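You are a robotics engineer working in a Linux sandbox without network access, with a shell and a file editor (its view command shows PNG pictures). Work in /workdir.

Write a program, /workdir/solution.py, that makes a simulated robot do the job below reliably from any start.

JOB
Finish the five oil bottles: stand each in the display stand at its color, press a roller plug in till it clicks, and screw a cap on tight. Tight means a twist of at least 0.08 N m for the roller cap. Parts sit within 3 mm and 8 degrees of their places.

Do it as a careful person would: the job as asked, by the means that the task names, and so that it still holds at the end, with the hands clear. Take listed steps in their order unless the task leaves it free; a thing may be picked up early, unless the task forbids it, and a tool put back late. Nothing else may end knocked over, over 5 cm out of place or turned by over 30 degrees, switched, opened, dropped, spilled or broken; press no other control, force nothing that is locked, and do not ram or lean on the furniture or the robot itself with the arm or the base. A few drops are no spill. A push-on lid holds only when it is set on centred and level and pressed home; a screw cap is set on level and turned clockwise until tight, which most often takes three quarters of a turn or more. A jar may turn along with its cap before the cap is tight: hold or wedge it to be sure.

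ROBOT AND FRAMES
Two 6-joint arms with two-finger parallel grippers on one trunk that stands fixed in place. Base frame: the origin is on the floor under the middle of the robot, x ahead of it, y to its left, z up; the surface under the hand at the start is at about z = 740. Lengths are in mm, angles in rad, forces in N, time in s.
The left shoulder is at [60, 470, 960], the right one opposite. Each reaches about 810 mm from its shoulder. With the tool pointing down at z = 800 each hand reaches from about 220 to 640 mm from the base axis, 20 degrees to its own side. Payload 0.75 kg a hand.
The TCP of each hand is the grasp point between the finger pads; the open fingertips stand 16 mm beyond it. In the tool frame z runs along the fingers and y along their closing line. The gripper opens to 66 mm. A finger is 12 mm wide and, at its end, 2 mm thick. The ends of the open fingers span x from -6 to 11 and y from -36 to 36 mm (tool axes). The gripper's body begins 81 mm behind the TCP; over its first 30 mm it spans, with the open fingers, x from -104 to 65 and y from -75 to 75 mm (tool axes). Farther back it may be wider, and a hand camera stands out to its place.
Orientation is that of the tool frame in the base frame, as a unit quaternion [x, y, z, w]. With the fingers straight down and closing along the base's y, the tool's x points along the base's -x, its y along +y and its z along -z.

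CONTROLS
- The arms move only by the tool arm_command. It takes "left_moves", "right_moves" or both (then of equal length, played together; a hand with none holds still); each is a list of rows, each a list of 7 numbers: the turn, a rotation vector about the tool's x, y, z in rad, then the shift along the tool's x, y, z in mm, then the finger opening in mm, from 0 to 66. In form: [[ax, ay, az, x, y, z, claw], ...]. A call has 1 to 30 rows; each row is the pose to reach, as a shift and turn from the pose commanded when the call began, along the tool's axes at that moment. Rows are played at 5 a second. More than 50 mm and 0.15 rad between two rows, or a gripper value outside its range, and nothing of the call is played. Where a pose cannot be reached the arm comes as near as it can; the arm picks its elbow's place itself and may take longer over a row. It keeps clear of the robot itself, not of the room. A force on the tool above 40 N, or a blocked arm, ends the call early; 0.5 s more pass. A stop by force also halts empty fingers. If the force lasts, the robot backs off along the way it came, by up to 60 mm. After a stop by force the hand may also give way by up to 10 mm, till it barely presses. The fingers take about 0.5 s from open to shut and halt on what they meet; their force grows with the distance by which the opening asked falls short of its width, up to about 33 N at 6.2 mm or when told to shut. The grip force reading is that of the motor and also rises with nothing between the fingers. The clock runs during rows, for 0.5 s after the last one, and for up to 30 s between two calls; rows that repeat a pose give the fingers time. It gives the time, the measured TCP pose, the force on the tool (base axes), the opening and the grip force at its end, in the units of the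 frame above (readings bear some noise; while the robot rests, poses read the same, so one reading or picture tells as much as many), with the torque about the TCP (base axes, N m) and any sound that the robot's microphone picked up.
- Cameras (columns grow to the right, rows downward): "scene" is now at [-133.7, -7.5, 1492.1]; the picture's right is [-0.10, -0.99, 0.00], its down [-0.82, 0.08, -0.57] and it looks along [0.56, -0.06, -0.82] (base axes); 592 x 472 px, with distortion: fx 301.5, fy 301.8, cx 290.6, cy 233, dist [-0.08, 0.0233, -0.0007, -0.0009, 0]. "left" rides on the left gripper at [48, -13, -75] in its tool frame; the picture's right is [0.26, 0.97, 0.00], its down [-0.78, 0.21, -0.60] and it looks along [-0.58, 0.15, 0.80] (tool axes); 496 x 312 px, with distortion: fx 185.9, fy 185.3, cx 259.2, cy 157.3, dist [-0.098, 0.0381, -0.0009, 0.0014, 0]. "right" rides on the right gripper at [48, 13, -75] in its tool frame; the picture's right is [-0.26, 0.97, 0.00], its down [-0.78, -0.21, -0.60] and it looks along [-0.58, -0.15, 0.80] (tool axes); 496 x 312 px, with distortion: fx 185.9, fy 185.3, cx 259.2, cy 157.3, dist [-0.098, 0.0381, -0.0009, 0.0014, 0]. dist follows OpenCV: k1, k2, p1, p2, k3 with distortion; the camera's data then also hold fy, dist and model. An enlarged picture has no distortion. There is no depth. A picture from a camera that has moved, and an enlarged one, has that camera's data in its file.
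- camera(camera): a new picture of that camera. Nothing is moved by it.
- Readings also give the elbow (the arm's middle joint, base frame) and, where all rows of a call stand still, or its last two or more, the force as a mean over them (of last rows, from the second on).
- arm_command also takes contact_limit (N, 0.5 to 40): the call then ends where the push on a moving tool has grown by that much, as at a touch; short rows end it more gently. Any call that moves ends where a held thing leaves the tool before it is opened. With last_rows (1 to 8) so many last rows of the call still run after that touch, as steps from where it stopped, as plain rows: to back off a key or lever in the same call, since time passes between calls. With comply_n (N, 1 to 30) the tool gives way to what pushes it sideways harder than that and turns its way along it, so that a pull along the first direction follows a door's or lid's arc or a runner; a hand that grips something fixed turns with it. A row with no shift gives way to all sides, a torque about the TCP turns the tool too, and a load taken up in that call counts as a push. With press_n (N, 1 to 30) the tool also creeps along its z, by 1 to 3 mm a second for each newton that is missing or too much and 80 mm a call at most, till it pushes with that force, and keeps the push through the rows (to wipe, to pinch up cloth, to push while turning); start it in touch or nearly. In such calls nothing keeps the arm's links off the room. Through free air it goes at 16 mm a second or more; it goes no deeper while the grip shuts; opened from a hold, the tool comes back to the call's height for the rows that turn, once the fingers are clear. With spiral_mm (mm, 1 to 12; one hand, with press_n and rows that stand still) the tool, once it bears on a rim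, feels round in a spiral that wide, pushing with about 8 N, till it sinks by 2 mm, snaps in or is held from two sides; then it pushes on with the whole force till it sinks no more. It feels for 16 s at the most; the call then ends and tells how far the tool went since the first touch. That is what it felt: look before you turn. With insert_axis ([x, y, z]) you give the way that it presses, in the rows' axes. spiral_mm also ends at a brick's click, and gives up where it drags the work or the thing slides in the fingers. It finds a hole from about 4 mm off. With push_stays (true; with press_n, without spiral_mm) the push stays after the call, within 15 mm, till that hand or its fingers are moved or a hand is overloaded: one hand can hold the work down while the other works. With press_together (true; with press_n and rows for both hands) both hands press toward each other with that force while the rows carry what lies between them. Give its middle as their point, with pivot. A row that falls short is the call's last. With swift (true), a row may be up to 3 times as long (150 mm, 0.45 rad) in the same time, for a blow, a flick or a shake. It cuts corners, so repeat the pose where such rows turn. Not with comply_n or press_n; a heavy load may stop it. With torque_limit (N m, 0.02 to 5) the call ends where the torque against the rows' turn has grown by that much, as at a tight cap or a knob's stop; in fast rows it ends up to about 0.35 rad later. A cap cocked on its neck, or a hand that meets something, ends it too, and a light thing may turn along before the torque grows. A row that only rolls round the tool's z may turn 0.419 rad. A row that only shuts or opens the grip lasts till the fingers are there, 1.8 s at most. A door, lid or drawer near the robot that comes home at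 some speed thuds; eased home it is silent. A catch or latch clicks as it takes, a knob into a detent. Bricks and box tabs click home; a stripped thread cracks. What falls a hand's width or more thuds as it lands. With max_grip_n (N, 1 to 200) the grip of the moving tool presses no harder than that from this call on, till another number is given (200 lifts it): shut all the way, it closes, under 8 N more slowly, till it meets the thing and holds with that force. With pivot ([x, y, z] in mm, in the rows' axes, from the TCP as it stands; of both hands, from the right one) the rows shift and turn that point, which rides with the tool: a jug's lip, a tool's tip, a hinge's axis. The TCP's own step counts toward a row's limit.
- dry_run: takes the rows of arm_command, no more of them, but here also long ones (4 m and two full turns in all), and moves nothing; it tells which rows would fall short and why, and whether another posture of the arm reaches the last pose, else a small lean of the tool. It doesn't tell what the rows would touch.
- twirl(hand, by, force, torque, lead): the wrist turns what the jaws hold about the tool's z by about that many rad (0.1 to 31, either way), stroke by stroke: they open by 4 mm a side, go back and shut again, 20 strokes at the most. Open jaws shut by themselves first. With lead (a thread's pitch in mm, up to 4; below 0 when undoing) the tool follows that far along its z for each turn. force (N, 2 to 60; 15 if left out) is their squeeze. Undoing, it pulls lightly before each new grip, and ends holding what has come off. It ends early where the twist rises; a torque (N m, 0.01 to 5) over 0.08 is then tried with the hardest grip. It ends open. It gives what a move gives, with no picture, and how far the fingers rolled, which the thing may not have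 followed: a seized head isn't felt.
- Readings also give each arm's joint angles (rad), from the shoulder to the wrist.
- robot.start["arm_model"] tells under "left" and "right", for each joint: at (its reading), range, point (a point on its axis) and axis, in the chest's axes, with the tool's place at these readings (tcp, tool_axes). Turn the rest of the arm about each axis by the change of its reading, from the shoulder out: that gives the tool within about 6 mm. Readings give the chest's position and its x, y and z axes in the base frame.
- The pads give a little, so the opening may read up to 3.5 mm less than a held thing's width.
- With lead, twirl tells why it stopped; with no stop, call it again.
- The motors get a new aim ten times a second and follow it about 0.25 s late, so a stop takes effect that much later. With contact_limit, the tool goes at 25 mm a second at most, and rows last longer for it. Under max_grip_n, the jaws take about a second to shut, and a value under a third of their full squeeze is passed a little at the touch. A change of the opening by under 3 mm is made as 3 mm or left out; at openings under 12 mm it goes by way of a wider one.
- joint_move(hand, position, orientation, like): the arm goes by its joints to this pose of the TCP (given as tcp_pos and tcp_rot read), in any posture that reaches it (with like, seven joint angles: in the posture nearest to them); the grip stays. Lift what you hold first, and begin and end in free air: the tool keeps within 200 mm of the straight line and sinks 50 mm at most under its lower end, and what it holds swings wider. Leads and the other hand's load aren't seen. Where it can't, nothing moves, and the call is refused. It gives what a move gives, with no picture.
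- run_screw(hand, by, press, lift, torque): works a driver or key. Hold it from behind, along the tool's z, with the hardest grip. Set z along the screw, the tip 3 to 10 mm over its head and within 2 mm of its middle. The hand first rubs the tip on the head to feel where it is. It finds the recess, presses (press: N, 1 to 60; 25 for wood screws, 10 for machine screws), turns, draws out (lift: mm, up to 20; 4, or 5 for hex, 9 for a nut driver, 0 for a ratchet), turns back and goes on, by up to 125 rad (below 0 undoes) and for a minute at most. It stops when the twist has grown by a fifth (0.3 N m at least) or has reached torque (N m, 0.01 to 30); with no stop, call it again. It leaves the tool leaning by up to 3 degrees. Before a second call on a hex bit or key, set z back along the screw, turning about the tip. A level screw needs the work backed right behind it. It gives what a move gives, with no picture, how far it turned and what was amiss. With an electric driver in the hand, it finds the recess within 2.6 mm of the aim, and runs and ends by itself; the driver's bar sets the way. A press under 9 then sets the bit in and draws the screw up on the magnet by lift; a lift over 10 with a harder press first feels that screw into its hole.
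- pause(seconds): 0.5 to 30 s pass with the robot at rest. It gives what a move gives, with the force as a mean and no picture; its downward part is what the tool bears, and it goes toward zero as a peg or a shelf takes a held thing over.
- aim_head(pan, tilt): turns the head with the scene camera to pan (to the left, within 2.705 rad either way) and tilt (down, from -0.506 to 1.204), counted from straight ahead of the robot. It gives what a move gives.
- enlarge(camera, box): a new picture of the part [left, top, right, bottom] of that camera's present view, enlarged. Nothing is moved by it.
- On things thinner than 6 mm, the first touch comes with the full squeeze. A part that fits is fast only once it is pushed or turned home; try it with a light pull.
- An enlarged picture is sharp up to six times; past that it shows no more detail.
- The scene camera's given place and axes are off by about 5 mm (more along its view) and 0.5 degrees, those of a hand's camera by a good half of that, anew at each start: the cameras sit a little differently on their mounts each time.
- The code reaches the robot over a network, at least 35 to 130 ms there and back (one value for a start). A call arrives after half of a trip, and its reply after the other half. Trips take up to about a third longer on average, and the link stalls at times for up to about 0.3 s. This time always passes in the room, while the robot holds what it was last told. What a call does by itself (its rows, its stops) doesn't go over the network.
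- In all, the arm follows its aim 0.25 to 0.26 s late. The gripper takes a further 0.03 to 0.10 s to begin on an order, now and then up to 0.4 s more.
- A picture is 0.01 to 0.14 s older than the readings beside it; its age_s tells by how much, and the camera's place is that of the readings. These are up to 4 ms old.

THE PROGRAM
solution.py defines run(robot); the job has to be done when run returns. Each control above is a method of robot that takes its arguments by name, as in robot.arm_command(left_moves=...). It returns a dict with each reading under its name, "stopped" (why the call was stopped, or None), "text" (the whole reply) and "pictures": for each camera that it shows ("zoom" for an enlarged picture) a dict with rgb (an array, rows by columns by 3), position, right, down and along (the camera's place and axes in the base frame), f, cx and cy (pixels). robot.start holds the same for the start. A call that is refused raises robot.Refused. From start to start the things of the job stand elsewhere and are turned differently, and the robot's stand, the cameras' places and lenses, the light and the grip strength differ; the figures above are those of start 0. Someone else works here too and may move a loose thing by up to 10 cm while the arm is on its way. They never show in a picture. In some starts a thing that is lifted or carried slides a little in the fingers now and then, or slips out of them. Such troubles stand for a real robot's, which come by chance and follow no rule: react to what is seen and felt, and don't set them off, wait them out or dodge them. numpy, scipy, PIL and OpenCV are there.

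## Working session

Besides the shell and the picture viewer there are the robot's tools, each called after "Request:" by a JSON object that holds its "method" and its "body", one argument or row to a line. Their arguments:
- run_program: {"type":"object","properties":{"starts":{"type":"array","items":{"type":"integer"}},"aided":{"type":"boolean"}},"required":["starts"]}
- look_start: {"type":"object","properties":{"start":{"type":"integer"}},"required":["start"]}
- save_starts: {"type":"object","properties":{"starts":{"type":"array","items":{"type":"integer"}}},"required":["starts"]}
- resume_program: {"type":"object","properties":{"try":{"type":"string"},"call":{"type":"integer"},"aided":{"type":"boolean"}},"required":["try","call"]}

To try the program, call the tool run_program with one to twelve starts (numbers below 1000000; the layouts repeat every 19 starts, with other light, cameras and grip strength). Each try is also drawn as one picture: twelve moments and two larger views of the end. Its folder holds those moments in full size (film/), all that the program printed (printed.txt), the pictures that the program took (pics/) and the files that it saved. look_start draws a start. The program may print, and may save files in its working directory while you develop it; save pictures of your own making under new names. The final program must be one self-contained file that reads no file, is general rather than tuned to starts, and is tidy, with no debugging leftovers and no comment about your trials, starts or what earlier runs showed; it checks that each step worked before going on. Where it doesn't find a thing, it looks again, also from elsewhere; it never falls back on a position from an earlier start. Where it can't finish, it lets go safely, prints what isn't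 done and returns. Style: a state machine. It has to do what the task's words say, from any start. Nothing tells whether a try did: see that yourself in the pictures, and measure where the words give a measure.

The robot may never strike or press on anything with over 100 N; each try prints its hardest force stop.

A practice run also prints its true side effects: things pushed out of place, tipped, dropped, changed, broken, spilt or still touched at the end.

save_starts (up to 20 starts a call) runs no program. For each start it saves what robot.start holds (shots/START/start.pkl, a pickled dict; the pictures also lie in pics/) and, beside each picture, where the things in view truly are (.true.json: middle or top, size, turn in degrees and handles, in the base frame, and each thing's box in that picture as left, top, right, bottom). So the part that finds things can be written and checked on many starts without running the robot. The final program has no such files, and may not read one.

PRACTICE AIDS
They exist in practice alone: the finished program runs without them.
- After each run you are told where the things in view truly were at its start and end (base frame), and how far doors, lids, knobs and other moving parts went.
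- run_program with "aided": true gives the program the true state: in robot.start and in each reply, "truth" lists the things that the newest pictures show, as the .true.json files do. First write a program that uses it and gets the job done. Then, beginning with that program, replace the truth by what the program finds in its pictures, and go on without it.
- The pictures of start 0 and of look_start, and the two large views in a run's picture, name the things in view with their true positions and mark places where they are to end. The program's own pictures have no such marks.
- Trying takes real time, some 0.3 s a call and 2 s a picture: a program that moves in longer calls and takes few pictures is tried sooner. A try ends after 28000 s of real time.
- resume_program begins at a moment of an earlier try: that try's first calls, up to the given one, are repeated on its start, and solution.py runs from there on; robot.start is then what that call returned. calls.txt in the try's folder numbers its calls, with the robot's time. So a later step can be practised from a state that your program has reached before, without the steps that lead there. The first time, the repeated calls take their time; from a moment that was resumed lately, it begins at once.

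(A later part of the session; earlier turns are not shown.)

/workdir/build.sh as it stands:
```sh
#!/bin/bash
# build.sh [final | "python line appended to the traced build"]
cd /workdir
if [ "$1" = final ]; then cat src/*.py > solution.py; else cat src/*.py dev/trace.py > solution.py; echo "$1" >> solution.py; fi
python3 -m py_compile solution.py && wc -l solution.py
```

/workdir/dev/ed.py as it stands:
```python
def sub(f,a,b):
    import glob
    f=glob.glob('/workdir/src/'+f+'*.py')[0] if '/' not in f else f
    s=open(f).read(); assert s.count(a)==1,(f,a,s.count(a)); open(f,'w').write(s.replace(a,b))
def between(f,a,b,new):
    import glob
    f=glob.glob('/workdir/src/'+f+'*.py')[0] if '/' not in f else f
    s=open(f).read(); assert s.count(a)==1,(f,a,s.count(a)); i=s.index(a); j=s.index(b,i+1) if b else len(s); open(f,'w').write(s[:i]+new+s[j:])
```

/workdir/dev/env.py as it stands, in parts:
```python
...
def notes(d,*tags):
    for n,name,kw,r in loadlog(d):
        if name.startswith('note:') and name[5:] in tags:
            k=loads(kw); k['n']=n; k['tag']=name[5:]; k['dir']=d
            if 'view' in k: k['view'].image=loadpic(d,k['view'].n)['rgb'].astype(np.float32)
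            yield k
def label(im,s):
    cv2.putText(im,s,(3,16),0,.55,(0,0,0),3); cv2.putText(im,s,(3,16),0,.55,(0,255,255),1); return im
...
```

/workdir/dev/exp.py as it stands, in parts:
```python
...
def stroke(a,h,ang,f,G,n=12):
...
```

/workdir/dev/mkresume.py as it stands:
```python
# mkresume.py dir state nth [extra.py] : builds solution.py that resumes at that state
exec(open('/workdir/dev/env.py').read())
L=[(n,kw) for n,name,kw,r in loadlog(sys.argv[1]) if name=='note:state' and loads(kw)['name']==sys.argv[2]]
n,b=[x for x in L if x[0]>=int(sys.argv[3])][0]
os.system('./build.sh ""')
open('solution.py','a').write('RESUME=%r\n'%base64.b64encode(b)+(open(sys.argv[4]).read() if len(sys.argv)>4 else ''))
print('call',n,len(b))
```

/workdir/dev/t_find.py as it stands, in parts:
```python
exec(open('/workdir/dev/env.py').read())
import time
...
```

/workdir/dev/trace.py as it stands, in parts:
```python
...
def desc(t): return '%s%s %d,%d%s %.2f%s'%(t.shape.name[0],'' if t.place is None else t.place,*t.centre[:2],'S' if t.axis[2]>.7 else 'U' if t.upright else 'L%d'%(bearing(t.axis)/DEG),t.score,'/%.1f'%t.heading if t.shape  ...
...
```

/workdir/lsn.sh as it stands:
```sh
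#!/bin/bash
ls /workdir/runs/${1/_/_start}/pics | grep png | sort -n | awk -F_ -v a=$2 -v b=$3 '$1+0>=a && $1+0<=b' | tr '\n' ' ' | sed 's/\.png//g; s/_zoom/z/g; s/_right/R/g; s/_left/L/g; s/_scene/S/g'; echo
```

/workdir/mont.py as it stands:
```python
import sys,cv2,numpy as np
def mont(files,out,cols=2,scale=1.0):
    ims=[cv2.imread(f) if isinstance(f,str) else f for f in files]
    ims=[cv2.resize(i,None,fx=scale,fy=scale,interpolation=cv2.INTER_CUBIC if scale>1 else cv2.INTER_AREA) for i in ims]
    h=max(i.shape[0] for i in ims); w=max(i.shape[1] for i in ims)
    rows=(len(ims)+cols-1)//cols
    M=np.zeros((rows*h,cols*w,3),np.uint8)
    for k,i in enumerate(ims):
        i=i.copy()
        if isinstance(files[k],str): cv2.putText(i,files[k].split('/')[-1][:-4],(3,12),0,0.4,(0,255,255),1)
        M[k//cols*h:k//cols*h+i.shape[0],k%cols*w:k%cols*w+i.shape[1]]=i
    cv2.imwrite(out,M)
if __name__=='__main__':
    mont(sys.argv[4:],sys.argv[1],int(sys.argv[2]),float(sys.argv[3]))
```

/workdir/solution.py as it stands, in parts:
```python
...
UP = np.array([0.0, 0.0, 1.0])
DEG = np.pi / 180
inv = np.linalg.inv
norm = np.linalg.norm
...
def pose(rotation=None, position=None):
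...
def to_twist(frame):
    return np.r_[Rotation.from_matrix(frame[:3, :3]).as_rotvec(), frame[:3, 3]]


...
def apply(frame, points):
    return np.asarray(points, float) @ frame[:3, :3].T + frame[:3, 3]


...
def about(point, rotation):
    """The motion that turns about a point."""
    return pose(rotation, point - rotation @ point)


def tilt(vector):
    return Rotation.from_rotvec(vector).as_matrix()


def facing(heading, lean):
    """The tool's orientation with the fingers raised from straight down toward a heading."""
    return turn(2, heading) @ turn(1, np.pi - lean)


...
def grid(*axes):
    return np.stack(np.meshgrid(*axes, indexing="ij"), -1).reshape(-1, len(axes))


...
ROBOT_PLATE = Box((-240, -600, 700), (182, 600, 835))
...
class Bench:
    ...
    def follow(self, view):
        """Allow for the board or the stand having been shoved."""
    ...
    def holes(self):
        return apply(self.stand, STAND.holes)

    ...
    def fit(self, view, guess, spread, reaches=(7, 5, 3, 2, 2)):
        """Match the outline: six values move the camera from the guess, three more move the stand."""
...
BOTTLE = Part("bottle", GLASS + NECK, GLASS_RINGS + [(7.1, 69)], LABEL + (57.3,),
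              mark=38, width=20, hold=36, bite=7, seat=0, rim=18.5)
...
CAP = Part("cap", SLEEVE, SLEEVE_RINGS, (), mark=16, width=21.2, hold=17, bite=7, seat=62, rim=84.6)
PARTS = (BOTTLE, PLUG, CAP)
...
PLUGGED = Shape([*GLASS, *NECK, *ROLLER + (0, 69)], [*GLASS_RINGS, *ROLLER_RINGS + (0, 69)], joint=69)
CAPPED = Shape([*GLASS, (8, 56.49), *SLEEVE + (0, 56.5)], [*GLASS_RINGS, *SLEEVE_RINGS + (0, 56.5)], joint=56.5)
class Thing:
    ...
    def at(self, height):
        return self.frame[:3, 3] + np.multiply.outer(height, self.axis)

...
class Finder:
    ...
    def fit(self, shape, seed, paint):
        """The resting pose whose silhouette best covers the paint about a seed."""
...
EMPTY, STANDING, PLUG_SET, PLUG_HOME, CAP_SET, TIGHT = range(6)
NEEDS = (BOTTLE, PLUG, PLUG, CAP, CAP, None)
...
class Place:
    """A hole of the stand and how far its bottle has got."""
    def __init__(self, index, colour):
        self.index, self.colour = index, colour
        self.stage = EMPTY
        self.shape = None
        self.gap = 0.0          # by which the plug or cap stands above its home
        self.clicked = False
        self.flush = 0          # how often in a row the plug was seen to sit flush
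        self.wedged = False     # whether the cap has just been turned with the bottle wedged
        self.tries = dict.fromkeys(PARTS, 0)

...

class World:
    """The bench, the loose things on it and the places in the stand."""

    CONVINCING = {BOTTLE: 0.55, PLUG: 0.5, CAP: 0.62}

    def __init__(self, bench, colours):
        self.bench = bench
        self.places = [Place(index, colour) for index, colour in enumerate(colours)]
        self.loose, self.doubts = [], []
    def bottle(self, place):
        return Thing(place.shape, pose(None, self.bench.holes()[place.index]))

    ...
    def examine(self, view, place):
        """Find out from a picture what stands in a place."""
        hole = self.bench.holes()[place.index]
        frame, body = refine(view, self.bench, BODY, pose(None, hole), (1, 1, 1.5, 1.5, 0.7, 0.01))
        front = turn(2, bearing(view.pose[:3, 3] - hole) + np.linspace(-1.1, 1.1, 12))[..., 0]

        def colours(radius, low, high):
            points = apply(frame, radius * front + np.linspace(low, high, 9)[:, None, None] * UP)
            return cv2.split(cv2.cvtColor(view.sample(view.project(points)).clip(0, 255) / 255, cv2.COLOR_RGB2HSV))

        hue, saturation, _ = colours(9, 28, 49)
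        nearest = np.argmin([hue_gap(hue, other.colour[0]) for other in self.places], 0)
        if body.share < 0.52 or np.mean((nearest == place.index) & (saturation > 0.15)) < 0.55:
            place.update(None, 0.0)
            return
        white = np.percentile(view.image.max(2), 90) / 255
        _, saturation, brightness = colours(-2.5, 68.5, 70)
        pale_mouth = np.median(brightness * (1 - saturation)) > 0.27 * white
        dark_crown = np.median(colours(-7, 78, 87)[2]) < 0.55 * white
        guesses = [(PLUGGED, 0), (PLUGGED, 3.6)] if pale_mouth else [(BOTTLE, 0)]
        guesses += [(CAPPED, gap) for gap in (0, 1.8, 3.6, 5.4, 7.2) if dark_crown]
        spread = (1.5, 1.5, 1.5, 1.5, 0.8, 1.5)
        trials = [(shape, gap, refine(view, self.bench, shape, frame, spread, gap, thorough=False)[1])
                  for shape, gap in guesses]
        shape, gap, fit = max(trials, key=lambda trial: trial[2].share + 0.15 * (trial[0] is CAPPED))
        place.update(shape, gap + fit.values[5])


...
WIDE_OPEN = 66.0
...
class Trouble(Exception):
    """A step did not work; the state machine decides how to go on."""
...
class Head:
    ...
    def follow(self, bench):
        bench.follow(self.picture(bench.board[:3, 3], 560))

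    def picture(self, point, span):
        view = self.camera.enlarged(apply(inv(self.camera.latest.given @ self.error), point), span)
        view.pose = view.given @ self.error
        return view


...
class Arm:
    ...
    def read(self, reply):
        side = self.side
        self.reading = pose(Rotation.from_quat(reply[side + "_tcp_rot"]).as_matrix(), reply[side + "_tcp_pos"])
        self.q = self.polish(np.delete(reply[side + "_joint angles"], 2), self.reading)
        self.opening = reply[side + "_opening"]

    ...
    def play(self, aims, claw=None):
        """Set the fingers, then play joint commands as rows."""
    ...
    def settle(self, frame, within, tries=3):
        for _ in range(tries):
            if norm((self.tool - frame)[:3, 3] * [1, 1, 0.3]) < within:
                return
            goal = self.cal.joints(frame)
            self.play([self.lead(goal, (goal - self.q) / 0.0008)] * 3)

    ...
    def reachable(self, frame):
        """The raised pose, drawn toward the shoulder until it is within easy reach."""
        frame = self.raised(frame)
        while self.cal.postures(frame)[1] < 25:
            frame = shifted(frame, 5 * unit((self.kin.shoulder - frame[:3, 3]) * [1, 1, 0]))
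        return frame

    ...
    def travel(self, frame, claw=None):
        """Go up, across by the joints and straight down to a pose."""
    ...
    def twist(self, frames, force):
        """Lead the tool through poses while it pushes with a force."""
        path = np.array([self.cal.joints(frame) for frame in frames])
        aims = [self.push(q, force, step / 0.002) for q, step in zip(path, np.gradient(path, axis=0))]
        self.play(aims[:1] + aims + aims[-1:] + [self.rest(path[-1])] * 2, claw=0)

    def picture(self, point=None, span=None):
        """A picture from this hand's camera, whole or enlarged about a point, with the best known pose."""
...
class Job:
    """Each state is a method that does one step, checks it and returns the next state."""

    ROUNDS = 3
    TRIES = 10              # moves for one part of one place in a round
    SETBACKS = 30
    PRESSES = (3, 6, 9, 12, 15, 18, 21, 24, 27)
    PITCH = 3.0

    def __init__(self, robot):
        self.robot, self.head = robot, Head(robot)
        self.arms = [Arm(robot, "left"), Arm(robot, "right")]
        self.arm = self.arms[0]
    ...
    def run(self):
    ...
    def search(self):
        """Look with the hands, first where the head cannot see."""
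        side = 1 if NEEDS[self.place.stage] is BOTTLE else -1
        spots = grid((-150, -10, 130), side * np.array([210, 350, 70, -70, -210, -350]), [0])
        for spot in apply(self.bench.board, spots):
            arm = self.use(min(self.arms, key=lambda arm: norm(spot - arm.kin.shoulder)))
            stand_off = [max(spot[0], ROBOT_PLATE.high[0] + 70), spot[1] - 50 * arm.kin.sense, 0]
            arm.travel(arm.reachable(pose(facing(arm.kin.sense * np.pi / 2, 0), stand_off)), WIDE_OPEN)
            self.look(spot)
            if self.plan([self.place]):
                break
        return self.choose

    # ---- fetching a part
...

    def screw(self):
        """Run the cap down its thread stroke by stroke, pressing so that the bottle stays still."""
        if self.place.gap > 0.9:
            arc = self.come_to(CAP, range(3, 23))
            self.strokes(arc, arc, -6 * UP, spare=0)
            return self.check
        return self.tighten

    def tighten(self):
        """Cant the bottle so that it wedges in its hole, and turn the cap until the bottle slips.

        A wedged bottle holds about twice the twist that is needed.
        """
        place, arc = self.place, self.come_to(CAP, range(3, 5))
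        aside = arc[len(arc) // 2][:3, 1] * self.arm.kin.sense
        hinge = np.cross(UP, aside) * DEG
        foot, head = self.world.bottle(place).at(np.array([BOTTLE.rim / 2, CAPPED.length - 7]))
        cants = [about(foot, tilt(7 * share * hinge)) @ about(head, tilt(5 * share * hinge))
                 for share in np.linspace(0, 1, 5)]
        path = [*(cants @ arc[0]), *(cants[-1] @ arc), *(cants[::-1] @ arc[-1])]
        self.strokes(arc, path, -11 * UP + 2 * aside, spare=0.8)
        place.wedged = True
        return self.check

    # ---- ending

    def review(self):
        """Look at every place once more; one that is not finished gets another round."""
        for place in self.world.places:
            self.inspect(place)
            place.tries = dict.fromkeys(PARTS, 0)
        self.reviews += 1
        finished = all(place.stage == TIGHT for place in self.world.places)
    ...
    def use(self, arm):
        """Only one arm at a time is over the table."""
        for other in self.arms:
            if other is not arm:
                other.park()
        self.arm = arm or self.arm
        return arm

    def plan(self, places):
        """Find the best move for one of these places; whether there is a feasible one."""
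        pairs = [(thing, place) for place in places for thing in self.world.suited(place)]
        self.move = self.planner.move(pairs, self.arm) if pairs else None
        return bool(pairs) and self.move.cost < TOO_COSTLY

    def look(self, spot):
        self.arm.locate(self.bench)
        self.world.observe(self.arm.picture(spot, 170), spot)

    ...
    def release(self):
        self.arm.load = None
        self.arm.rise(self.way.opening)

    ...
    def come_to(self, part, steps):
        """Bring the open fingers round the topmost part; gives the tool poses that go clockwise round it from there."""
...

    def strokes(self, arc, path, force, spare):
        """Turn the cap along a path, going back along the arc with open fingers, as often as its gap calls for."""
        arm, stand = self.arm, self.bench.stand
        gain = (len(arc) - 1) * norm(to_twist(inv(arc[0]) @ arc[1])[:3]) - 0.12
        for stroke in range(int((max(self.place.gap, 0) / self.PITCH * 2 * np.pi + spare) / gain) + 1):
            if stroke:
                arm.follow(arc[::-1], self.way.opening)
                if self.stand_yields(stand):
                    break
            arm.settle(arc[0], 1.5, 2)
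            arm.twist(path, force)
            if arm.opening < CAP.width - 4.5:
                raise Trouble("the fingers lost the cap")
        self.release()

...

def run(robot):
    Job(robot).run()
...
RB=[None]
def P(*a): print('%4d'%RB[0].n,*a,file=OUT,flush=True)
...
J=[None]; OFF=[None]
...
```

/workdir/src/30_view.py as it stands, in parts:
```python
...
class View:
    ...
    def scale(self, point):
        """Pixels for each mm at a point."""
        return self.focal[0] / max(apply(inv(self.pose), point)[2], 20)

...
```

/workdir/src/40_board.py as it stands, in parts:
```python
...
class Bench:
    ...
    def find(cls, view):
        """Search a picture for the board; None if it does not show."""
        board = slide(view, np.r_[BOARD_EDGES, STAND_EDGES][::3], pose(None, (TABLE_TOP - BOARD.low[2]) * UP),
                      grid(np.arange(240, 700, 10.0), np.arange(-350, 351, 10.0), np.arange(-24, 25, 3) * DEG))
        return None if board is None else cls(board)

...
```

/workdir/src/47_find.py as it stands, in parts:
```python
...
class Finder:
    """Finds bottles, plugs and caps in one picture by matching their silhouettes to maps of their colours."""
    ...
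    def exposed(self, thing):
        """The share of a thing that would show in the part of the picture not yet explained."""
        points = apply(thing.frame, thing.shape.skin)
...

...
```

View /workdir/pics/show.png

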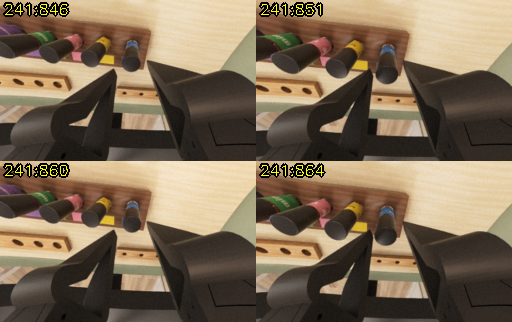

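```bash
cd /workdir && python3 - <<'E'
exec(open('/workdir/dev/ed.py').read())
between('70','    def screw(self):','    # ---- ending','''    def screw(self):
        """Run the cap down its thread stroke by stroke, pressing so that the bottle stays still."""
        if self.place.gap < 0.9:
            return self.tighten
        arc = self.come_to(CAP, range(3, 23))
        gain = (len(arc) - 1) * norm(to_twist(inv(arc[0]) @ arc[1])[:3]) - 0.12
        for count in range(int(self.place.gap / self.PITCH * 2 * np.pi / gain) + 1):
            if count:
                self.arm.follow(arc[::-1], self.way.opening)
            self.stroke(arc, -6 * UP)
        self.release()
        return self.check

    def tighten(self):
        """Cant the bottle so that it wedges in its hole, and give the cap one short stroke.

        A wedged bottle holds about twice the twist that is needed before it slips.
        """
        place, arc = self.place, self.come_to(CAP, range(3, 6))
        aside = arc[len(arc) // 2][:3, 1] * self.arm.kin.sense
        hinge = np.cross(UP, aside) * DEG
        foot, head = self.world.bottle(place).at(np.array([BOTTLE.rim / 2, CAPPED.length - 7]))
        cants = [about(foot, tilt(7 * share * hinge)) @ about(head, tilt(5 * share * hinge))
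                 for share in np.linspace(0, 1, 5)]
        self.stroke([*(cants @ arc[0]), *(cants[-1] @ arc), *(cants[::-1] @ arc[-1])], -11 * UP + 2 * aside)
        self.release()
        place.wedged_in = self.bench.stand
        return self.check

''')
between('70','    def strokes(self, arc, path, force, spare):','def run(robot):','''    def stroke(self, path, force):
        """Grip the cap and turn it along a path."""
        self.arm.settle(path[0], 1.5, 2)
        self.arm.twist(path, force)
        if self.arm.opening < CAP.width - 4.5:
            raise Trouble("the fingers lost the cap")


''')
sub('70','TRIES = 10              #','TRIES = 15              #')
sub('70','''        """Look with the hands, first where the head cannot see."""''','''        """Look with the hands, first where the head cannot see; open and shut fingers hide different spots."""''')
sub('70','''            arm.travel(arm.reachable(pose(facing(arm.kin.sense * np.pi / 2, 0), stand_off)), WIDE_OPEN)
            self.look(spot)
            if self.plan([self.place]):
                break
        return self.choose
''','''            arm.travel(arm.reachable(pose(facing(arm.kin.sense * np.pi / 2, 0), stand_off)), 15)
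            for claw in (15, WIDE_OPEN):
                arm.play([], claw)
                self.look(spot)
                if self.plan([self.place]):
                    return self.choose
        return self.choose
''')
between('48','        self.wedged = False     #','class World:','''        self.wedged_in = None   # the stand's pose before a wedged stroke that has not been looked at yet
        self.stalls = 0         # wedged strokes in a row under which the cap did not sink
        self.tries = dict.fromkeys(PARTS, 0)

    def update(self, shape, gap, stand):
        """Take in what a look has shown. A plug whose click was missed is home if it stays flush under more presses."""
        self.flush = self.flush + 1 if shape is PLUGGED and gap < 1.2 else 0
        self.clicked &= shape is not BOTTLE
        tight = (self.stage == TIGHT and gap < 1) or (self.wedged_in is not None and self.withstood(gap, stand))
        self.shape, self.gap, self.wedged_in = shape, gap, None
        self.stage = {None: EMPTY, BOTTLE: STANDING, PLUGGED: PLUG_HOME if self.clicked or self.flush > 3 else PLUG_SET,
                      CAPPED: TIGHT if tight else CAP_SET}[shape]

    def withstood(self, gap, stand):
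        """Whether the cap is down and has withstood wedged strokes, or turned the whole stand along with it."""
        self.stalls = self.stalls + 1 if self.gap - 0.08 < gap < 0.6 else 0
        dragged = to_twist(inv(self.wedged_in) @ stand)[2] < -3 * DEG
        return self.stalls >= 4 or (gap < 0.2 and (self.stalls >= 2 or dragged))


''')
sub('48','place.update(None, 0.0)','place.update(None, 0.0, self.bench.stand)')
sub('48','place.update(shape, gap + fit.values[5])','place.update(shape, gap + fit.values[5], self.bench.stand)')
E
grep -n "wedged\|strokes" src/*.py; cat > dev/x_wedge.py <<'E'
_st=Job.stroke
def yaws(j):
    j.arm.picture(); h=apply(OFF[0],j.bench.holes()[j.place.index]); ts={t['name'].split()[-1]:t for t in RB[0].truth if norm(h[:2]-t['centre'][:2])<20 or 'stand' in t['name']}
    b,c,s=ts.get('bottle'),ts.get('cap'),ts.get('stand')
    return ('b%d rel%d'%(b['yaw'],(c['yaw']-b['yaw']+180)%360-180) if b and c else '?')+(' stand %s %d'%(s['centre'][:2],s['yaw']) if s else '')
_up=Place.update
def _update(p,shape,gap,stand):
    w=p.wedged_in; _up(p,shape,gap,stand)
    if shape is CAPPED: P('   CAP place',p.index,'gap %.2f'%gap,'stalls',p.stalls,'stage',p.stage,'' if w is None else 'wedged turn %.1f'%(to_twist(inv(w)@stand)[2]/DEG),yaws(J[0]))
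Place.update=_update
E
./build.sh final; awk 'length>120' solution.py; ./build.sh "$(cat dev/x_wedge.py)"
```

```text
src/48_world.py:20:        self.wedged_in = None   # the stand's pose before a wedged stroke that has not been looked at yet
src/48_world.py:21:        self.stalls = 0         # wedged strokes in a row under which the cap did not sink
src/48_world.py:28:        tight = (self.stage == TIGHT and gap < 1) or (self.wedged_in is not None and self.withstood(gap, stand))
src/48_world.py:29:        self.shape, self.gap, self.wedged_in = shape, gap, None
src/48_world.py:34:        """Whether the cap is down and has withstood wedged strokes, or turned the whole stand along with it."""
src/48_world.py:36:        dragged = to_twist(inv(self.wedged_in) @ stand)[2] < -3 * DEG
src/70_job.py:236:        A wedged bottle holds about twice the twist that is needed before it slips.
src/70_job.py:246:        place.wedged_in = self.bench.stand
1906 solution.py
2041 solution.py
```

Request:
{"method": "run_program", "body": {
  "starts": [251,241],
  "aided": true
}}

```text
start 251: the program ran to its end; ended at 2275 s after 1121 calls; force stops 0; side effects: none; picture: runs/058_start251/film.png
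truly, at the start (base frame, mm): lavender blend bottle middle [228.0, 36.0, 783.0], turned -177.0 degrees; mint blend bottle middle [253.0, 245.0, 750.0], turned -179.0 degrees; rose blend bottle middle [235.0, -29.0, 783.0], turned -35.0 degrees; lemon blend bottle middle [312.0, 117.0, 783.0], turned 106.0 degrees; juniper blend bottle middle [200.0, 100.0, 783.0], turned 15.0 degrees; roller plug middle [224.0, -180.0, 756.0], turned -18.0 degrees; roller cap middle [337.0, -285.0, 765.0], turned 0.0 degrees; roller plug middle [313.0, -239.0, 756.0], turned 88.0 degrees; roller cap middle [337.0, -335.0, 765.0], turned 0.0 degrees; roller plug middle [252.0, -290.0, 765.0], turned 0.0 degrees; roller cap middle [337.0, -385.0, 765.0], turned 0.0 degrees; roller plug middle [287.0, -367.0, 756.0], turned -146.0 degrees; roller cap middle [450.0, -250.0, 759.0], turned 155.0 degrees; roller plug middle [242.0, -462.0, 747.0], turned 8.0 degrees; roller cap middle [494.0, -333.0, 751.0], turned 86.0 degrees; bottling board middle [337.0, -110.0, 752.0], turned -90.0 degrees
truly, at the end (base frame, mm): lavender blend bottle middle [386.0, -13.0, 791.0], turned -1.0 degrees; mint blend bottle middle [382.0, -59.0, 791.0], turned -49.0 degrees; rose blend bottle middle [377.0, -106.0, 791.0], turned 78.0 degrees; lemon blend bottle middle [373.0, -153.0, 791.0], turned 128.0 degrees; juniper blend bottle middle [200.0, 100.0, 783.0], turned 15.0 degrees; roller plug middle [224.0, -180.0, 756.0], turned -18.0 degrees; roller cap middle [382.0, -59.0, 829.0], turned -40.0 degrees; roller cap middle [386.0, -13.0, 829.0], turned 161.0 degrees; roller cap middle [377.0, -106.0, 829.0], turned 22.0 degrees; roller cap middle [373.0, -153.0, 829.0], turned 21.0 degrees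; roller cap middle [494.0, -334.0, 750.0], turned 86.0 degrees; blue face towel middle [667.0, -537.0, 760.0], its own corners [[647.0, -439.0, 766.0], [734.0, -463.0, 743.0], [699.0, -480.0, 753.0], [529.0, -601.0, 743.0]], 27% lying open
no bottle within reach is left for place 1
check: the stand is not where it was
no bottle within reach is left for place 1
no bottle within reach is left for place 1
Not done: place 1 has no bottle

start 241: the program ran to its end; ended at 1976 s after 880 calls; force stops 0; side effects: none; picture: runs/058_start241/film.png
truly, at the start (base frame, mm): lavender blend bottle middle [367.0, 121.0, 787.0], turned 0.0 degrees; mint blend bottle middle [376.0, 344.0, 750.0], turned -180.0 degrees; rose blend bottle middle [393.0, 29.0, 783.0], turned -92.0 degrees; lemon blend bottle middle [314.0, 249.0, 783.0], turned 108.0 degrees; juniper blend bottle middle [283.0, 152.0, 774.0], turned 17.0 degrees; roller plug middle [384.0, -102.0, 756.0], turned 46.0 degrees; roller cap middle [437.0, -185.0, 765.0], turned 0.0 degrees; roller plug middle [409.0, -137.0, 756.0], turned 109.0 degrees; roller cap middle [437.0, -235.0, 765.0], turned 0.0 degrees; roller plug middle [403.0, -195.0, 756.0], turned -15.0 degrees; roller cap middle [437.0, -285.0, 765.0], turned 0.0 degrees; roller plug middle [352.0, -235.0, 765.0], turned 0.0 degrees; roller cap middle [540.0, -182.0, 759.0], turned -172.0 degrees; roller plug middle [385.0, -352.0, 747.0], turned -87.0 degrees; roller cap middle [633.0, -312.0, 750.0], turned 144.0 degrees; bottling board middle [437.0, -10.0, 752.0], turned -90.0 degrees
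truly, at the end (base frame, mm): lavender blend bottle middle [481.0, 76.0, 791.0], turned 88.0 degrees; mint blend bottle middle [478.0, 29.0, 791.0], turned -49.0 degrees; rose blend bottle middle [474.0, -18.0, 791.0], turned -151.0 degrees; lemon blend bottle middle [470.0, -66.0, 791.0], turned -176.0 degrees; juniper blend bottle middle [467.0, -112.0, 791.0], turned -126.0 degrees; roller plug middle [466.0, -112.0, 830.0], turned 16.0 degrees; roller cap middle [478.0, 29.0, 829.0], turned -69.0 degrees; roller cap middle [474.0, -18.0, 829.0], turned -132.0 degrees; roller cap middle [470.0, -66.0, 829.0], turned -18.0 degrees; roller cap middle [481.0, 76.0, 829.0], turned 57.0 degrees; roller cap middle [467.0, -112.0, 829.0], turned 34.0 degrees
grasp: the left arm stopped in row 11 (left hand): the held thing left the tool; the commanded pose is now the measured one
All five bottles stand at their colours, plugged and capped.
```

```bash
cd /workdir; for d in $(ls -d runs/*_start* | tail -2); do echo $d; grep -E -A3 "SEARCH" $d/out.txt | cut -c1-160; grep -E "CAP place|TROUBLE|END" $d/out.txt | cut -c1-200 | sed 's/  */ /g'; done
```

```text
runs/058_start241
 85 TROUBLE the left arm stopped in row 11 (left hand): the held thing left the tool; the commanded pose is now the measured one
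 450 CAP place 2 gap 5.23 stalls 0 stage 4 b-86 rel19 stand [480.0, -12.0] -90
 475 CAP place 2 gap 0.09 stalls 0 stage 4 b-121 rel51 stand [477.0, -14.0] -91
 485 CAP place 2 gap -0.16 stalls 0 stage 4 wedged turn 0.0 b-129 rel18 stand [477.0, -14.0] -91
 496 CAP place 2 gap -0.16 stalls 1 stage 4 wedged turn -0.5 b-140 rel18 stand [475.0, -14.0] -91
 506 CAP place 2 gap -0.13 stalls 2 stage 5 wedged turn -0.8 b-148 rel18 stand [473.0, -14.0] -92
 532 CAP place 3 gap 5.31 stalls 0 stage 4 b67 rel-19 stand [473.0, -14.0] -92
 557 CAP place 3 gap 0.07 stalls 0 stage 4 b0 rel2 stand [472.0, -13.0] -92
 566 CAP place 3 gap -0.02 stalls 0 stage 4 wedged turn -0.0 b-21 rel-19 stand [472.0, -14.0] -92
 575 CAP place 3 gap -0.04 stalls 1 stage 4 wedged turn -0.0 b-27 rel-19 stand [472.0, -14.0] -92
 585 CAP place 3 gap -0.08 stalls 2 stage 5 wedged turn -0.0 b-46 rel-20 stand [472.0, -14.0] -92
 611 CAP place 1 gap 5.28 stalls 0 stage 4 b-96 rel158 stand [472.0, -14.0] -92
 632 CAP place 1 gap -0.00 stalls 0 stage 4 b-172 rel177 stand [470.0, -14.0] -92
 642 CAP place 1 gap -0.16 stalls 0 stage 4 wedged turn -0.2 b-175 rel158 stand [470.0, -14.0] -92
 652 CAP place 1 gap -0.15 stalls 1 stage 4 wedged turn -0.4 b-175 rel158 stand [468.0, -15.0] -93
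 662 CAP place 1 gap -0.17 stalls 2 stage 5 wedged turn -0.1 b-175 rel157 stand [468.0, -15.0] -93
 703 CAP place 4 gap 5.32 stalls 0 stage 4 b142 rel-31 stand [469.0, -14.0] -93
 724 CAP place 4 gap 0.32 stalls 0 stage 4 b109 rel20 stand [469.0, -14.0] -93
 733 CAP place 4 gap 0.10 stalls 0 stage 4 wedged turn -0.1 b108 rel-14 stand [469.0, -14.0] -93
 743 CAP place 4 gap 0.03 stalls 1 stage 4 wedged turn -0.2 b96 rel-31 stand [469.0, -14.0] -93
 752 CAP place 4 gap 0.02 stalls 2 stage 5 wedged turn -0.2 b90 rel-32 stand [468.0, -14.0] -93
 793 CAP place 0 gap 5.29 stalls 0 stage 4 b-59 rel160 stand [468.0, -14.0] -93
 815 CAP place 0 gap 0.56 stalls 0 stage 4 b-75 rel-108 stand [467.0, -15.0] -93
 827 CAP place 0 gap 0.24 stalls 0 stage 4 wedged turn -0.2 b-79 rel-151 stand [468.0, -16.0] -94
 838 CAP place 0 gap -0.15 stalls 0 stage 4 wedged turn -0.3 b-85 rel160 stand [467.0, -16.0] -94
 849 CAP place 0 gap -0.11 stalls 1 stage 4 wedged turn -0.0 b-106 rel159 stand [466.0, -17.0] -94
 858 CAP place 0 gap -0.12 stalls 2 stage 5 wedged turn -0.1 b-126 rel160 stand [466.0, -18.0] -94
 862 CAP place 0 gap -0.12 stalls 2 stage 5 b-126 rel160 stand [466.0, -18.0] -94
 866 CAP place 1 gap -0.15 stalls 2 stage 5 b-126 rel160 stand [466.0, -18.0] -94
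 870 CAP place 2 gap -0.11 stalls 2 stage 5 b-126 rel160 stand [466.0, -18.0] -94
 874 CAP place 3 gap -0.12 stalls 2 stage 5 b-126 rel160 stand [466.0, -18.0] -94
 878 CAP place 4 gap -0.09 stalls 2 stage 5 b-126 rel160 stand [466.0, -18.0] -94
 880 END [5, 5, 5, 5, 5] t1976 cpu 172
runs/058_start251
 171 SEARCH t370 
 174    obs
 177    obs
 180    obs
--
 831 SEARCH t1785 
 834    obs
 837    obs
 840    obs
--
 985 SEARCH t2031 
 988    obs
 991    obs
 994    obs
 498 CAP place 4 gap 5.26 stalls 0 stage 4 b24 rel161 stand [380.0, -109.0] -90
 518 CAP place 4 gap 0.53 stalls 0 stage 4 b6 rel-117 stand [380.0, -109.0] -90
 528 CAP place 4 gap 0.14 stalls 0 stage 4 wedged turn -0.0 b9 rel-172 stand [380.0, -109.0] -90
 536 TROUBLE the stand is not where it was
 546 CAP place 4 gap -0.04 stalls 0 stage 5 wedged turn -4.9 b0 rel162 stand [369.0, -106.0] -95
 580 CAP place 3 gap 5.28 stalls 0 stage 4 b18 rel9 stand [369.0, -106.0] -95
 599 CAP place 3 gap 0.54 stalls 0 stage 4 b-5 rel89 stand [369.0, -106.0] -95
 608 CAP place 3 gap 0.15 stalls 0 stage 4 wedged turn 0.0 b-7 rel38 stand [369.0, -106.0] -95
 617 CAP place 3 gap -0.05 stalls 0 stage 4 wedged turn -0.0 b-20 rel10 stand [369.0, -106.0] -95
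 626 CAP place 3 gap -0.05 stalls 1 stage 4 wedged turn -0.0 b-33 rel10 stand [369.0, -106.0] -95
 635 CAP place 3 gap -0.07 stalls 2 stage 5 wedged turn -0.1 b-49 rel10 stand [369.0, -106.0] -95
 659 CAP place 2 gap 5.32 stalls 0 stage 4 b136 rel-57 stand [369.0, -106.0] -95
 677 CAP place 2 gap 0.55 stalls 0 stage 4 b113 rel28 stand [369.0, -106.0] -95
 686 CAP place 2 gap 0.16 stalls 0 stage 4 wedged turn 0.0 b117 rel-24 stand [369.0, -106.0] -95
 695 CAP place 2 gap -0.02 stalls 0 stage 4 wedged turn -0.0 b114 rel-57 stand [369.0, -105.0] -95
 704 CAP place 2 gap -0.06 stalls 1 stage 4 wedged turn -0.0 b98 rel-57 stand [369.0, -105.0] -95
 713 CAP place 2 gap -0.04 stalls 2 stage 5 wedged turn -0.0 b78 rel-56 stand [369.0, -105.0] -95
 737 CAP place 1 gap 5.28 stalls 0 stage 4 b-172 rel-107 stand [369.0, -106.0] -95
 756 CAP place 1 gap 0.72 stalls 0 stage 4 b164 rel-25 stand [369.0, -106.0] -95
 765 CAP place 1 gap 0.24 stalls 0 stage 4 wedged turn 0.0 b164 rel-71 stand [369.0, -105.0] -95
 774 CAP place 1 gap 0.04 stalls 0 stage 4 wedged turn -0.0 b161 rel-104 stand [369.0, -105.0] -95
 783 CAP place 1 gap -0.01 stalls 1 stage 4 wedged turn 0.0 b145 rel-108 stand [369.0, -105.0] -95
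 792 CAP place 1 gap 0.09 stalls 2 stage 5 wedged turn 0.0 b128 rel-107 stand [369.0, -105.0] -95
 799 CAP place 1 gap -0.08 stalls 2 stage 5 b128 rel-107 stand [369.0, -105.0] -95
 803 CAP place 2 gap 0.11 stalls 2 stage 5 b128 rel-107 stand [369.0, -105.0] -95
 807 CAP place 3 gap -0.03 stalls 2 stage 5 b128 rel-107 stand [369.0, -105.0] -95
 811 CAP place 4 gap -0.07 stalls 0 stage 5 b128 rel-107 stand [369.0, -105.0] -95
 953 CAP place 1 gap -0.10 stalls 2 stage 5 ? stand [369.0, -105.0] -95
 957 CAP place 2 gap 0.02 stalls 2 stage 5 ? stand [369.0, -105.0] -95
 961 CAP place 3 gap -0.04 stalls 2 stage 5 ? stand [369.0, -105.0] -95
 965 CAP place 4 gap -0.09 stalls 0 stage 5 ? stand [369.0, -105.0] -95
1107 CAP place 1 gap -0.00 stalls 2 stage 5 ? stand [369.0, -105.0] -95
1111 CAP place 2 gap 0.01 stalls 2 stage 5 ? stand [369.0, -105.0] -95
1115 CAP place 3 gap -0.07 stalls 2 stage 5 ? stand [369.0, -105.0] -95
1119 CAP place 4 gap -0.07 stalls 0 stage 5 ? stand [369.0, -105.0] -95
1121 END [0, 5, 5, 5, 5] t2275 cpu 337
```

```bash
cd /workdir; sed -n '/ 171 SEARCH/,+42p' runs/058_start251/out.txt | cut -c1-200; ./lsn.sh 058_251 165 225; grep -A4 SEARCH runs/053_start213/out.txt runs/053_start232/out.txt | cut -c1-200
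```

```text
 171 SEARCH t370 
 174    obs
 177    obs
 180    obs
 183    obs
 188    obs
 191    obs
 194    obs
 197    obs +p 221,-176L-108 0.69;
 200    obs =p 284,-362L124 0.69;
 203    obs =c 334,-280S 0.90/3.1; =p 249,-285S 0.70; =p 284,-362L124 0.67; =p 311,-235L-10 0.47;
 206    obs
 209    obs =p 239,-458L97 0.69;
 213    obs
 216    obs
 219    obs
 222    obs
 226    obs
 229    obs
 232    obs =p 221,-176L-107 0.68; =p 311,-235L-2 0.66;
 235    obs =p 311,-235L-2 0.65;
 238    obs =c 334,-381S 0.68/3.3; =p 284,-362L123 0.69;
 241    obs =c 334,-281S 0.93/3.3; =c 334,-331S 0.86/3.4; =c 334,-381S 0.68/3.6; =p 284,-362L123 0.70; =p 311,-235L-2 0.67;
 244    obs =p 240,-457L97 0.76;
 247    obs =c 334,-381S 0.92/3.6; =p 284,-363L123 0.67;
 251    obs
 254    obs
 257    obs
 260    obs
 265    obs
 268    obs
 271    obs =c 447,-245L65 0.88/0.0;
 274    obs =c 447,-245L65 0.87/0.0;
 277    obs =c 491,-328L-1 0.79/0.8;
 280    obs =c 447,-245L64 0.88/0.6; =c 491,-328L-2 0.78/0.7;
 283    obs
 286    obs
 286 APPROACH t583 p 249,-285S 0.70 -> 4 right cost 0.1 lean 32 skew -0 open 29
 289    obs =p 249,-286S 0.72; =p 311,-235L-2 0.72; =p 284,-362L122 0.66; =p 221,-177L-107 0.60;
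 289 GRASP t589 p 249,-286S 0.72 -> 4 right cost 0.1 lean 32 skew 0 open 29
 292    fit grasp share 0.75/153 [-0.0 -0.4] [ 0.6 -0.0  0.4] err [ 0.4 -0.3  0.3] tilt 0/1
 294       line [-0.3 -0.1  0.8]
 296 CARRY t605 opening 12.5
171L 172z 174L 175z 180z 183z 184L 191L 192z 196z 197z 198z 199z 200z 201z 202z 203z 204z 207L 208z 210L 211z 213L 214z 217L 218z 222R 223z 225R 
runs/053_start213/out.txt: 168 SEARCH t351 
runs/053_start213/out.txt- 171    obs +b0 214,102S 0.77; -c 222,105U 0.66/0.9;
runs/053_start213/out.txt- 171 APPROACH t388 b0 214,102S 0.77 -> shelf b 291,-107S 0.00 left cost 1.1 lean 24 skew 0 open 34
runs/053_start213/out.txt- 174    obs
runs/053_start213/out.txt- 174 GRASP t401 b0 214,102S 0.77 -> shelf b 291,-107S 0.00 left cost 1.1 lean 24 skew 0 open 34
--
runs/053_start232/out.txt: 216 SEARCH t495 
runs/053_start232/out.txt- 219    obs +b0 205,99S 0.68;
runs/053_start232/out.txt- 219 APPROACH t528 b0 205,99S 0.68 -> shelf b 278,-111S 0.00 left cost 1.1 lean 24 skew -0 open 34
runs/053_start232/out.txt- 222    obs
runs/053_start232/out.txt- 222 GRASP t540 b0 205,99S 0.68 -> shelf b 278,-111S 0.00 left cost 1.1 lean 24 skew -0 open 34
```

```bash
cd /workdir && cat dev/lib0.py | head -40; cat > dev/t_251.py <<'E'
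exec(open('/workdir/dev/env.py').read())
d='runs/058_start251'
ims=[]
for k in notes(d,'observe'):
    if k['n'] in (174,177,180,183,188,191):
        v,w=k['view'],k['world']; f=Finder(v,w.bench,k['near'])
        im=v.image[...,::-1].astype(np.uint8).copy(); im[f.unseen>0]=(im[f.unseen>0]*.6+[0,0,80]).astype(np.uint8)
        cs=f.find(BOTTLE,w.places[0].colour,[])
        print(k['n'],[(desc(t),round(f.exposed(t),2),round(v.scale(t.centre),2)) for t in cs])
        ims.append(label(cv2.resize(im,(400,252)),str(k['n'])))
cv2.imwrite('pics/show.png',np.vstack([np.hstack(ims[:3]),np.hstack(ims[3:6])]))
E
python3 dev/t_251.py
```

```text
import numpy as np, cv2, pickle, json, glob, os
from scipy.spatial.transform import Rotation as Rot
from scipy.ndimage import map_coordinates
def T_(R=None,p=None):
    T=np.eye(4)
    if R is not None: T[:3,:3]=R
    if p is not None: T[:3,3]=p
    return T
def exp6(v): return T_(Rot.from_rotvec(v[:3]).as_matrix(),v[3:6])
def log6(T): return np.r_[Rot.from_matrix(T[:3,:3]).as_rotvec(),T[:3,3]]
inv=np.linalg.inv
def loadlog(d):
    out=[]
    f=open(glob.glob(d+'/**/log.pkl',recursive=True)[0],'rb')
    while True:
        try: out.append(pickle.load(f))
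        except EOFError: return out
import functools
@functools.lru_cache(None)
def picmap(d):
    fs=sorted((f for f in glob.glob(d+'/pics/*.png') if not os.path.basename(f).startswith('000_')),key=lambda f:int(os.path.basename(f).split('_')[0]))
    ns=[n for n,name,kw,r in loadlog(d) if n>0 and r.get('pictures')]
    return dict(zip(ns,fs))
def loadpic(d,n,c=None):
    f=picmap(d)[n]
    p=json.load(open(f[:-4]+'.json')); p['rgb']=cv2.imread(f)[:,:,::-1].copy(); return p
class View:
    def __init__(s,p):
        s.rgb=p['rgb']; s.h,s.w=s.rgb.shape[:2]
        s.f=np.array([p['f'],p.get('fy',p['f'])]); s.c=np.array([p['cx'],p['cy']]); s.dist=p.get('dist')
        R=np.array([p['right'],p['down'],p['along']]).T; u,_,vt=np.linalg.svd(R)
        s.T0=T_(u@vt,p['position']); s.T=s.T0.copy()
        s.img=s.rgb.astype(np.float32)
    def projc(s,Q):
        z=np.maximum(Q[...,2],1e-3); x=Q[...,0]/z; y=Q[...,1]/z
        if s.dist is not None:
            k1,k2,p1,p2,k3=s.dist; r2=np.minimum(x*x+y*y,9); g=1+r2*(k1+r2*(k2+r2*k3))
            x,y=x*g+2*p1*x*y+p2*(r2+2*x*x),y*g+p1*(r2+2*y*y)+2*p2*x*y
        return np.stack([x,y],-1)*s.f+s.c
    def proj(s,P,T=None):
174 []
177 [('b 197,103S 0.46', np.float64(0.28), np.float64(1.97))]
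180 []
183 []
188 []
191 []
```

View /workdir/pics/show.png

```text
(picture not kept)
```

```bash
cd /workdir && python3 - <<'E'
exec(open('/workdir/dev/ed.py').read())
between('70','    def search(self):','    # ---- fetching a part','''    def search(self):
        """Look with the hands, first where the head cannot see, and twice at each spot, since the fingers hide much."""
        side = 1 if NEEDS[self.place.stage] is BOTTLE else -1
        spots = grid((-150, -10, 130), side * np.array([210, 350, 70, -70, -210, -350]), [0])
        for spot in apply(self.bench.board, spots):
            arm = self.use(min(self.arms, key=lambda arm: norm(spot - arm.kin.shoulder)))
            for beyond in (20, -50):
                stand_off = [max(spot[0], ROBOT_PLATE.high[0] + 70), spot[1] + beyond * arm.kin.sense, 0]
                arm.travel(arm.reachable(pose(facing(arm.kin.sense * np.pi / 2, 0), stand_off)), WIDE_OPEN)
                self.look(spot)
                if self.plan([self.place]):
                    return self.choose
        return self.choose

''')
E
./build.sh final; awk 'length>120' solution.py
echo "STOP=lambda j,name: j.world and all(p.stage>EMPTY for p in j.world.places) and j.world.places[0].stage>=PLUG_HOME or RB[0].n>700" > dev/x_s.py; python3 dev/mkresume.py runs/058_start251 search 171 dev/x_s.py
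```

```text
1905 solution.py
2031 solution.py
call 171 58981
```

Request:
{"method": "resume_program", "body": {
  "try": "058_start251",
  "call": 171,
  "aided": true
}}

```text
start 251: the program ran to its end; ended at 948 s after 253 calls; force stops 0; side effects: none; picture: runs/059_start251/film.png
truly, at the start (base frame, mm): lavender blend bottle middle [228.0, 36.0, 783.0], turned -177.0 degrees; mint blend bottle middle [253.0, 245.0, 750.0], turned -179.0 degrees; rose blend bottle middle [235.0, -29.0, 783.0], turned -35.0 degrees; lemon blend bottle middle [312.0, 117.0, 783.0], turned 106.0 degrees; juniper blend bottle middle [200.0, 100.0, 783.0], turned 15.0 degrees; roller plug middle [224.0, -180.0, 756.0], turned -18.0 degrees; roller cap middle [337.0, -285.0, 765.0], turned 0.0 degrees; roller plug middle [313.0, -239.0, 756.0], turned 88.0 degrees; roller cap middle [337.0, -335.0, 765.0], turned 0.0 degrees; roller plug middle [252.0, -290.0, 765.0], turned 0.0 degrees; roller cap middle [337.0, -385.0, 765.0], turned 0.0 degrees; roller plug middle [287.0, -367.0, 756.0], turned -146.0 degrees; roller cap middle [450.0, -250.0, 759.0], turned 155.0 degrees; roller plug middle [242.0, -462.0, 747.0], turned 8.0 degrees; roller cap middle [494.0, -333.0, 751.0], turned 86.0 degrees; bottling board middle [337.0, -110.0, 752.0], turned -90.0 degrees
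truly, at the end (base frame, mm): lavender blend bottle middle [388.0, -16.0, 791.0], turned 22.0 degrees; mint blend bottle middle [387.0, -63.0, 791.0], turned 22.0 degrees; rose blend bottle middle [387.0, -110.0, 791.0], turned 141.0 degrees; lemon blend bottle middle [385.0, -157.0, 791.0], turned -164.0 degrees; juniper blend bottle middle [385.0, -204.0, 791.0], turned 13.0 degrees; roller plug middle [385.0, -204.0, 830.0], turned 84.0 degrees; roller cap middle [337.0, -285.0, 765.0], turned 0.0 degrees; roller plug middle [387.0, -63.0, 830.0], turned 113.0 degrees; roller cap middle [337.0, -335.0, 765.0], turned 0.0 degrees; roller plug middle [388.0, -16.0, 830.0], turned 180.0 degrees; roller cap middle [337.0, -385.0, 765.0], turned 0.0 degrees; roller plug middle [385.0, -157.0, 830.0], turned 126.0 degrees; roller cap middle [450.0, -250.0, 759.0], turned 155.0 degrees; roller cap middle [494.0, -334.0, 750.0], turned 86.0 degrees; display stand middle [378.0, -110.0, 763.0], turned -91.0 degrees; bottling board middle [337.0, -110.0, 752.0], turned -90.0 degrees
```

```bash
cd /workdir; d=$(ls -dt runs/*/ | head -1); echo $d; grep -vE "line|fit " $d/out.txt | cut -c1-170 | head -90
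```

```text
runs/059_start251/
   0 SEARCH t0 
   3    obs +b0 197,103S 0.60;
   3 APPROACH t395 b0 197,103S 0.60 -> shelf b 274,-106S 0.00 left cost 1.1 lean 24 skew 0 open 34
   6    obs
   6 GRASP t405 b0 197,103S 0.60 -> shelf b 274,-106S 0.00 left cost 1.1 lean 24 skew 0 open 34
  13 CARRY t421 opening 18.5
  14 SHELVE t421 
  18 APPROACH t433 b0 274,-106S 0.60 -> 0 right cost 0.2 lean 32 skew 0 open 34
  23    obs =b0 274,-106S 0.87;
  23 GRASP t447 b0 274,-106S 0.87 -> 0 right cost 0.1 lean 32 skew 0 open 34
  32 CARRY t471 opening 18.5
  35 INSERT t484 
  42 CHECK t494 
  46    examine 0 stage 1 gap 0.0 bottle [ -0.4  -1.1 791.0] t0 stand [ 379.0 -109.0  763.0] t0
  46 APPROACH t503 p 248,-287S 0.67 -> 4 right cost 0.1 lean 32 skew -0 open 29
  50    obs =p 311,-235L-2 0.72; =p 249,-286S 0.70; =p 285,-362L123 0.63; +p 221,-177L-107 0.60;
  50 GRASP t514 p 249,-286S 0.70 -> 4 right cost 0.1 lean 32 skew -0 open 29
  57 CARRY t529 opening 12.5
  60 INSERT t539 
  73       ! heard: snap
  74    press True sank [-0.7 -1.1 -7.6] steps 7
  75 CHECK t558 
  78    examine 4 stage 3 gap 0.1 bottle [  0.0  -0.4 791.0] t0 plug [  0.0  -0.4 830.0] t0 stand [ 378.0 -109.0  763.0] t0
  78 APPROACH t562 p 311,-235L-2 0.72 -> shelf p 274,-106L90 0.00 right cost 1.2 lean 90 skew -0 open 29
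  81    obs =c 335,-380S 0.92/3.0; =c 334,-330S 0.89/3.4; =c 334,-280S 0.85/3.3; =p 311,-235L-1 0.72; =p 285,-362L123 0.67;
  81 GRASP t570 p 311,-235L-1 0.72 -> shelf p 274,-106L90 0.00 right cost 1.2 lean 90 skew 0 open 29
  88 CARRY t589 opening 13.2
  88 SHELVE t589 
  91 APPROACH t600 p 274,-106L90 0.72 -> 3 right cost 0.2 lean 56 skew 0 open 29
  94    obs =p 221,-176L-108 0.70; =p 276,-102L90 0.64;
  94 GRASP t606 p 276,-102L90 0.64 -> 3 right cost 0.2 lean 56 skew 0 open 29
 101 CARRY t622 opening 12.5
 104 INSERT t630 
 113       ! heard: snap
 114    press True sank [-0.8 -1.7 -7.5] steps 4
 115 CHECK t643 
 118    examine 3 stage 3 gap 0.2 bottle [ -0.2   0.1 791.0] t0 plug [ -0.2   0.1 830.0] t1 stand [ 378.0 -110.0  763.0] t0
 118 APPROACH t648 p 238,-458L97 0.70 -> shelf p 274,-106L90 0.00 right cost 1.4 lean 90 skew 0 open 29
 121    obs =p 240,-458L97 0.71;
 121 GRASP t657 p 240,-458L97 0.71 -> shelf p 274,-106L90 0.00 right cost 1.4 lean 90 skew -0 open 29
 130 CARRY t678 opening 13.0
 130 SHELVE t678 
 134 APPROACH t692 p 274,-106L90 0.71 -> 2 right cost 0.2 lean 56 skew 0 open 29
 138    obs =p 276,-104L91 0.69;
 138 GRASP t701 p 276,-104L91 0.69 -> 2 right cost 0.2 lean 56 skew -0 open 29
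 145 CARRY t717 opening 12.7
 148 INSERT t725 
 161       ! heard: snap
 162    press True sank [-0.6 -0.4 -6.7] steps 7
 163 CHECK t743 
 166    examine 2 stage 3 gap -0.2 bottle [  0.4   0.1 791.0] t0 plug [ -0.6   0.1 830.0] t5 stand [ 379.0 -109.0  763.0] t0
 166 APPROACH t748 p 285,-362L123 0.67 -> shelf p 274,-106L90 0.00 right cost 1.4 lean 90 skew -0 open 26
 169    obs =c 334,-330S 0.73/3.7; =c 334,-380S 0.71/3.4; =p 284,-362L123 0.72;
 169 GRASP t759 p 284,-362L123 0.72 -> shelf p 274,-106L90 0.00 right cost 1.5 lean 90 skew 0 open 26
 177 CARRY t783 opening 13.2
 177 SHELVE t783 
 180 APPROACH t794 p 274,-106L90 0.72 -> 1 right cost 0.2 lean 56 skew 0 open 29
 184    obs =p 281,-103L92 0.70;
 184 GRASP t803 p 281,-103L92 0.70 -> 1 right cost 0.2 lean 56 skew 0 open 29
 191 CARRY t819 opening 12.5
 194 INSERT t827 
 204       ! heard: snap
 205    press True sank [-0.4 -1.1 -7.3] steps 5
 206 CHECK t842 
 209    examine 1 stage 3 gap 0.1 bottle [ -0.2   0.1 791.0] t0 plug [ -1.2   0.1 830.0] t0 stand [ 378.0 -110.0  763.0] t0
 209 APPROACH t847 p 221,-176L-108 0.70 -> shelf p 274,-106L90 0.00 right cost 2.1 lean 90 skew 90 open 37
 213    obs =p 221,-177L-107 0.62;
 213 GRASP t859 p 221,-177L-107 0.62 -> shelf p 274,-106L90 0.00 right cost 2.1 lean 90 skew 90 open 37
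 220 CARRY t878 opening 22.8
 220 SHELVE t878 
 224 APPROACH t893 p 274,-106L90 0.62 -> 0 right cost 0.2 lean 56 skew 0 open 29
 227    obs =p 271,-102L89 0.68;
 227 GRASP t900 p 271,-102L89 0.68 -> 0 right cost 0.2 lean 56 skew -0 open 29
 235 CARRY t918 opening 12.5
 238 INSERT t926 
 248       ! heard: snap
 249    press True sank [-1.0 -1.1 -6.1] steps 5
 250 CHECK t941 
 253    examine 0 stage 3 gap 0.4 bottle [ -0.5  -0.7 791.0] t0 plug [ -0.5  -0.7 830.0] t1 stand [ 378.0 -110.0  763.0] t0
 253 END [3, 3, 3, 3, 3] t947 cpu 67
```

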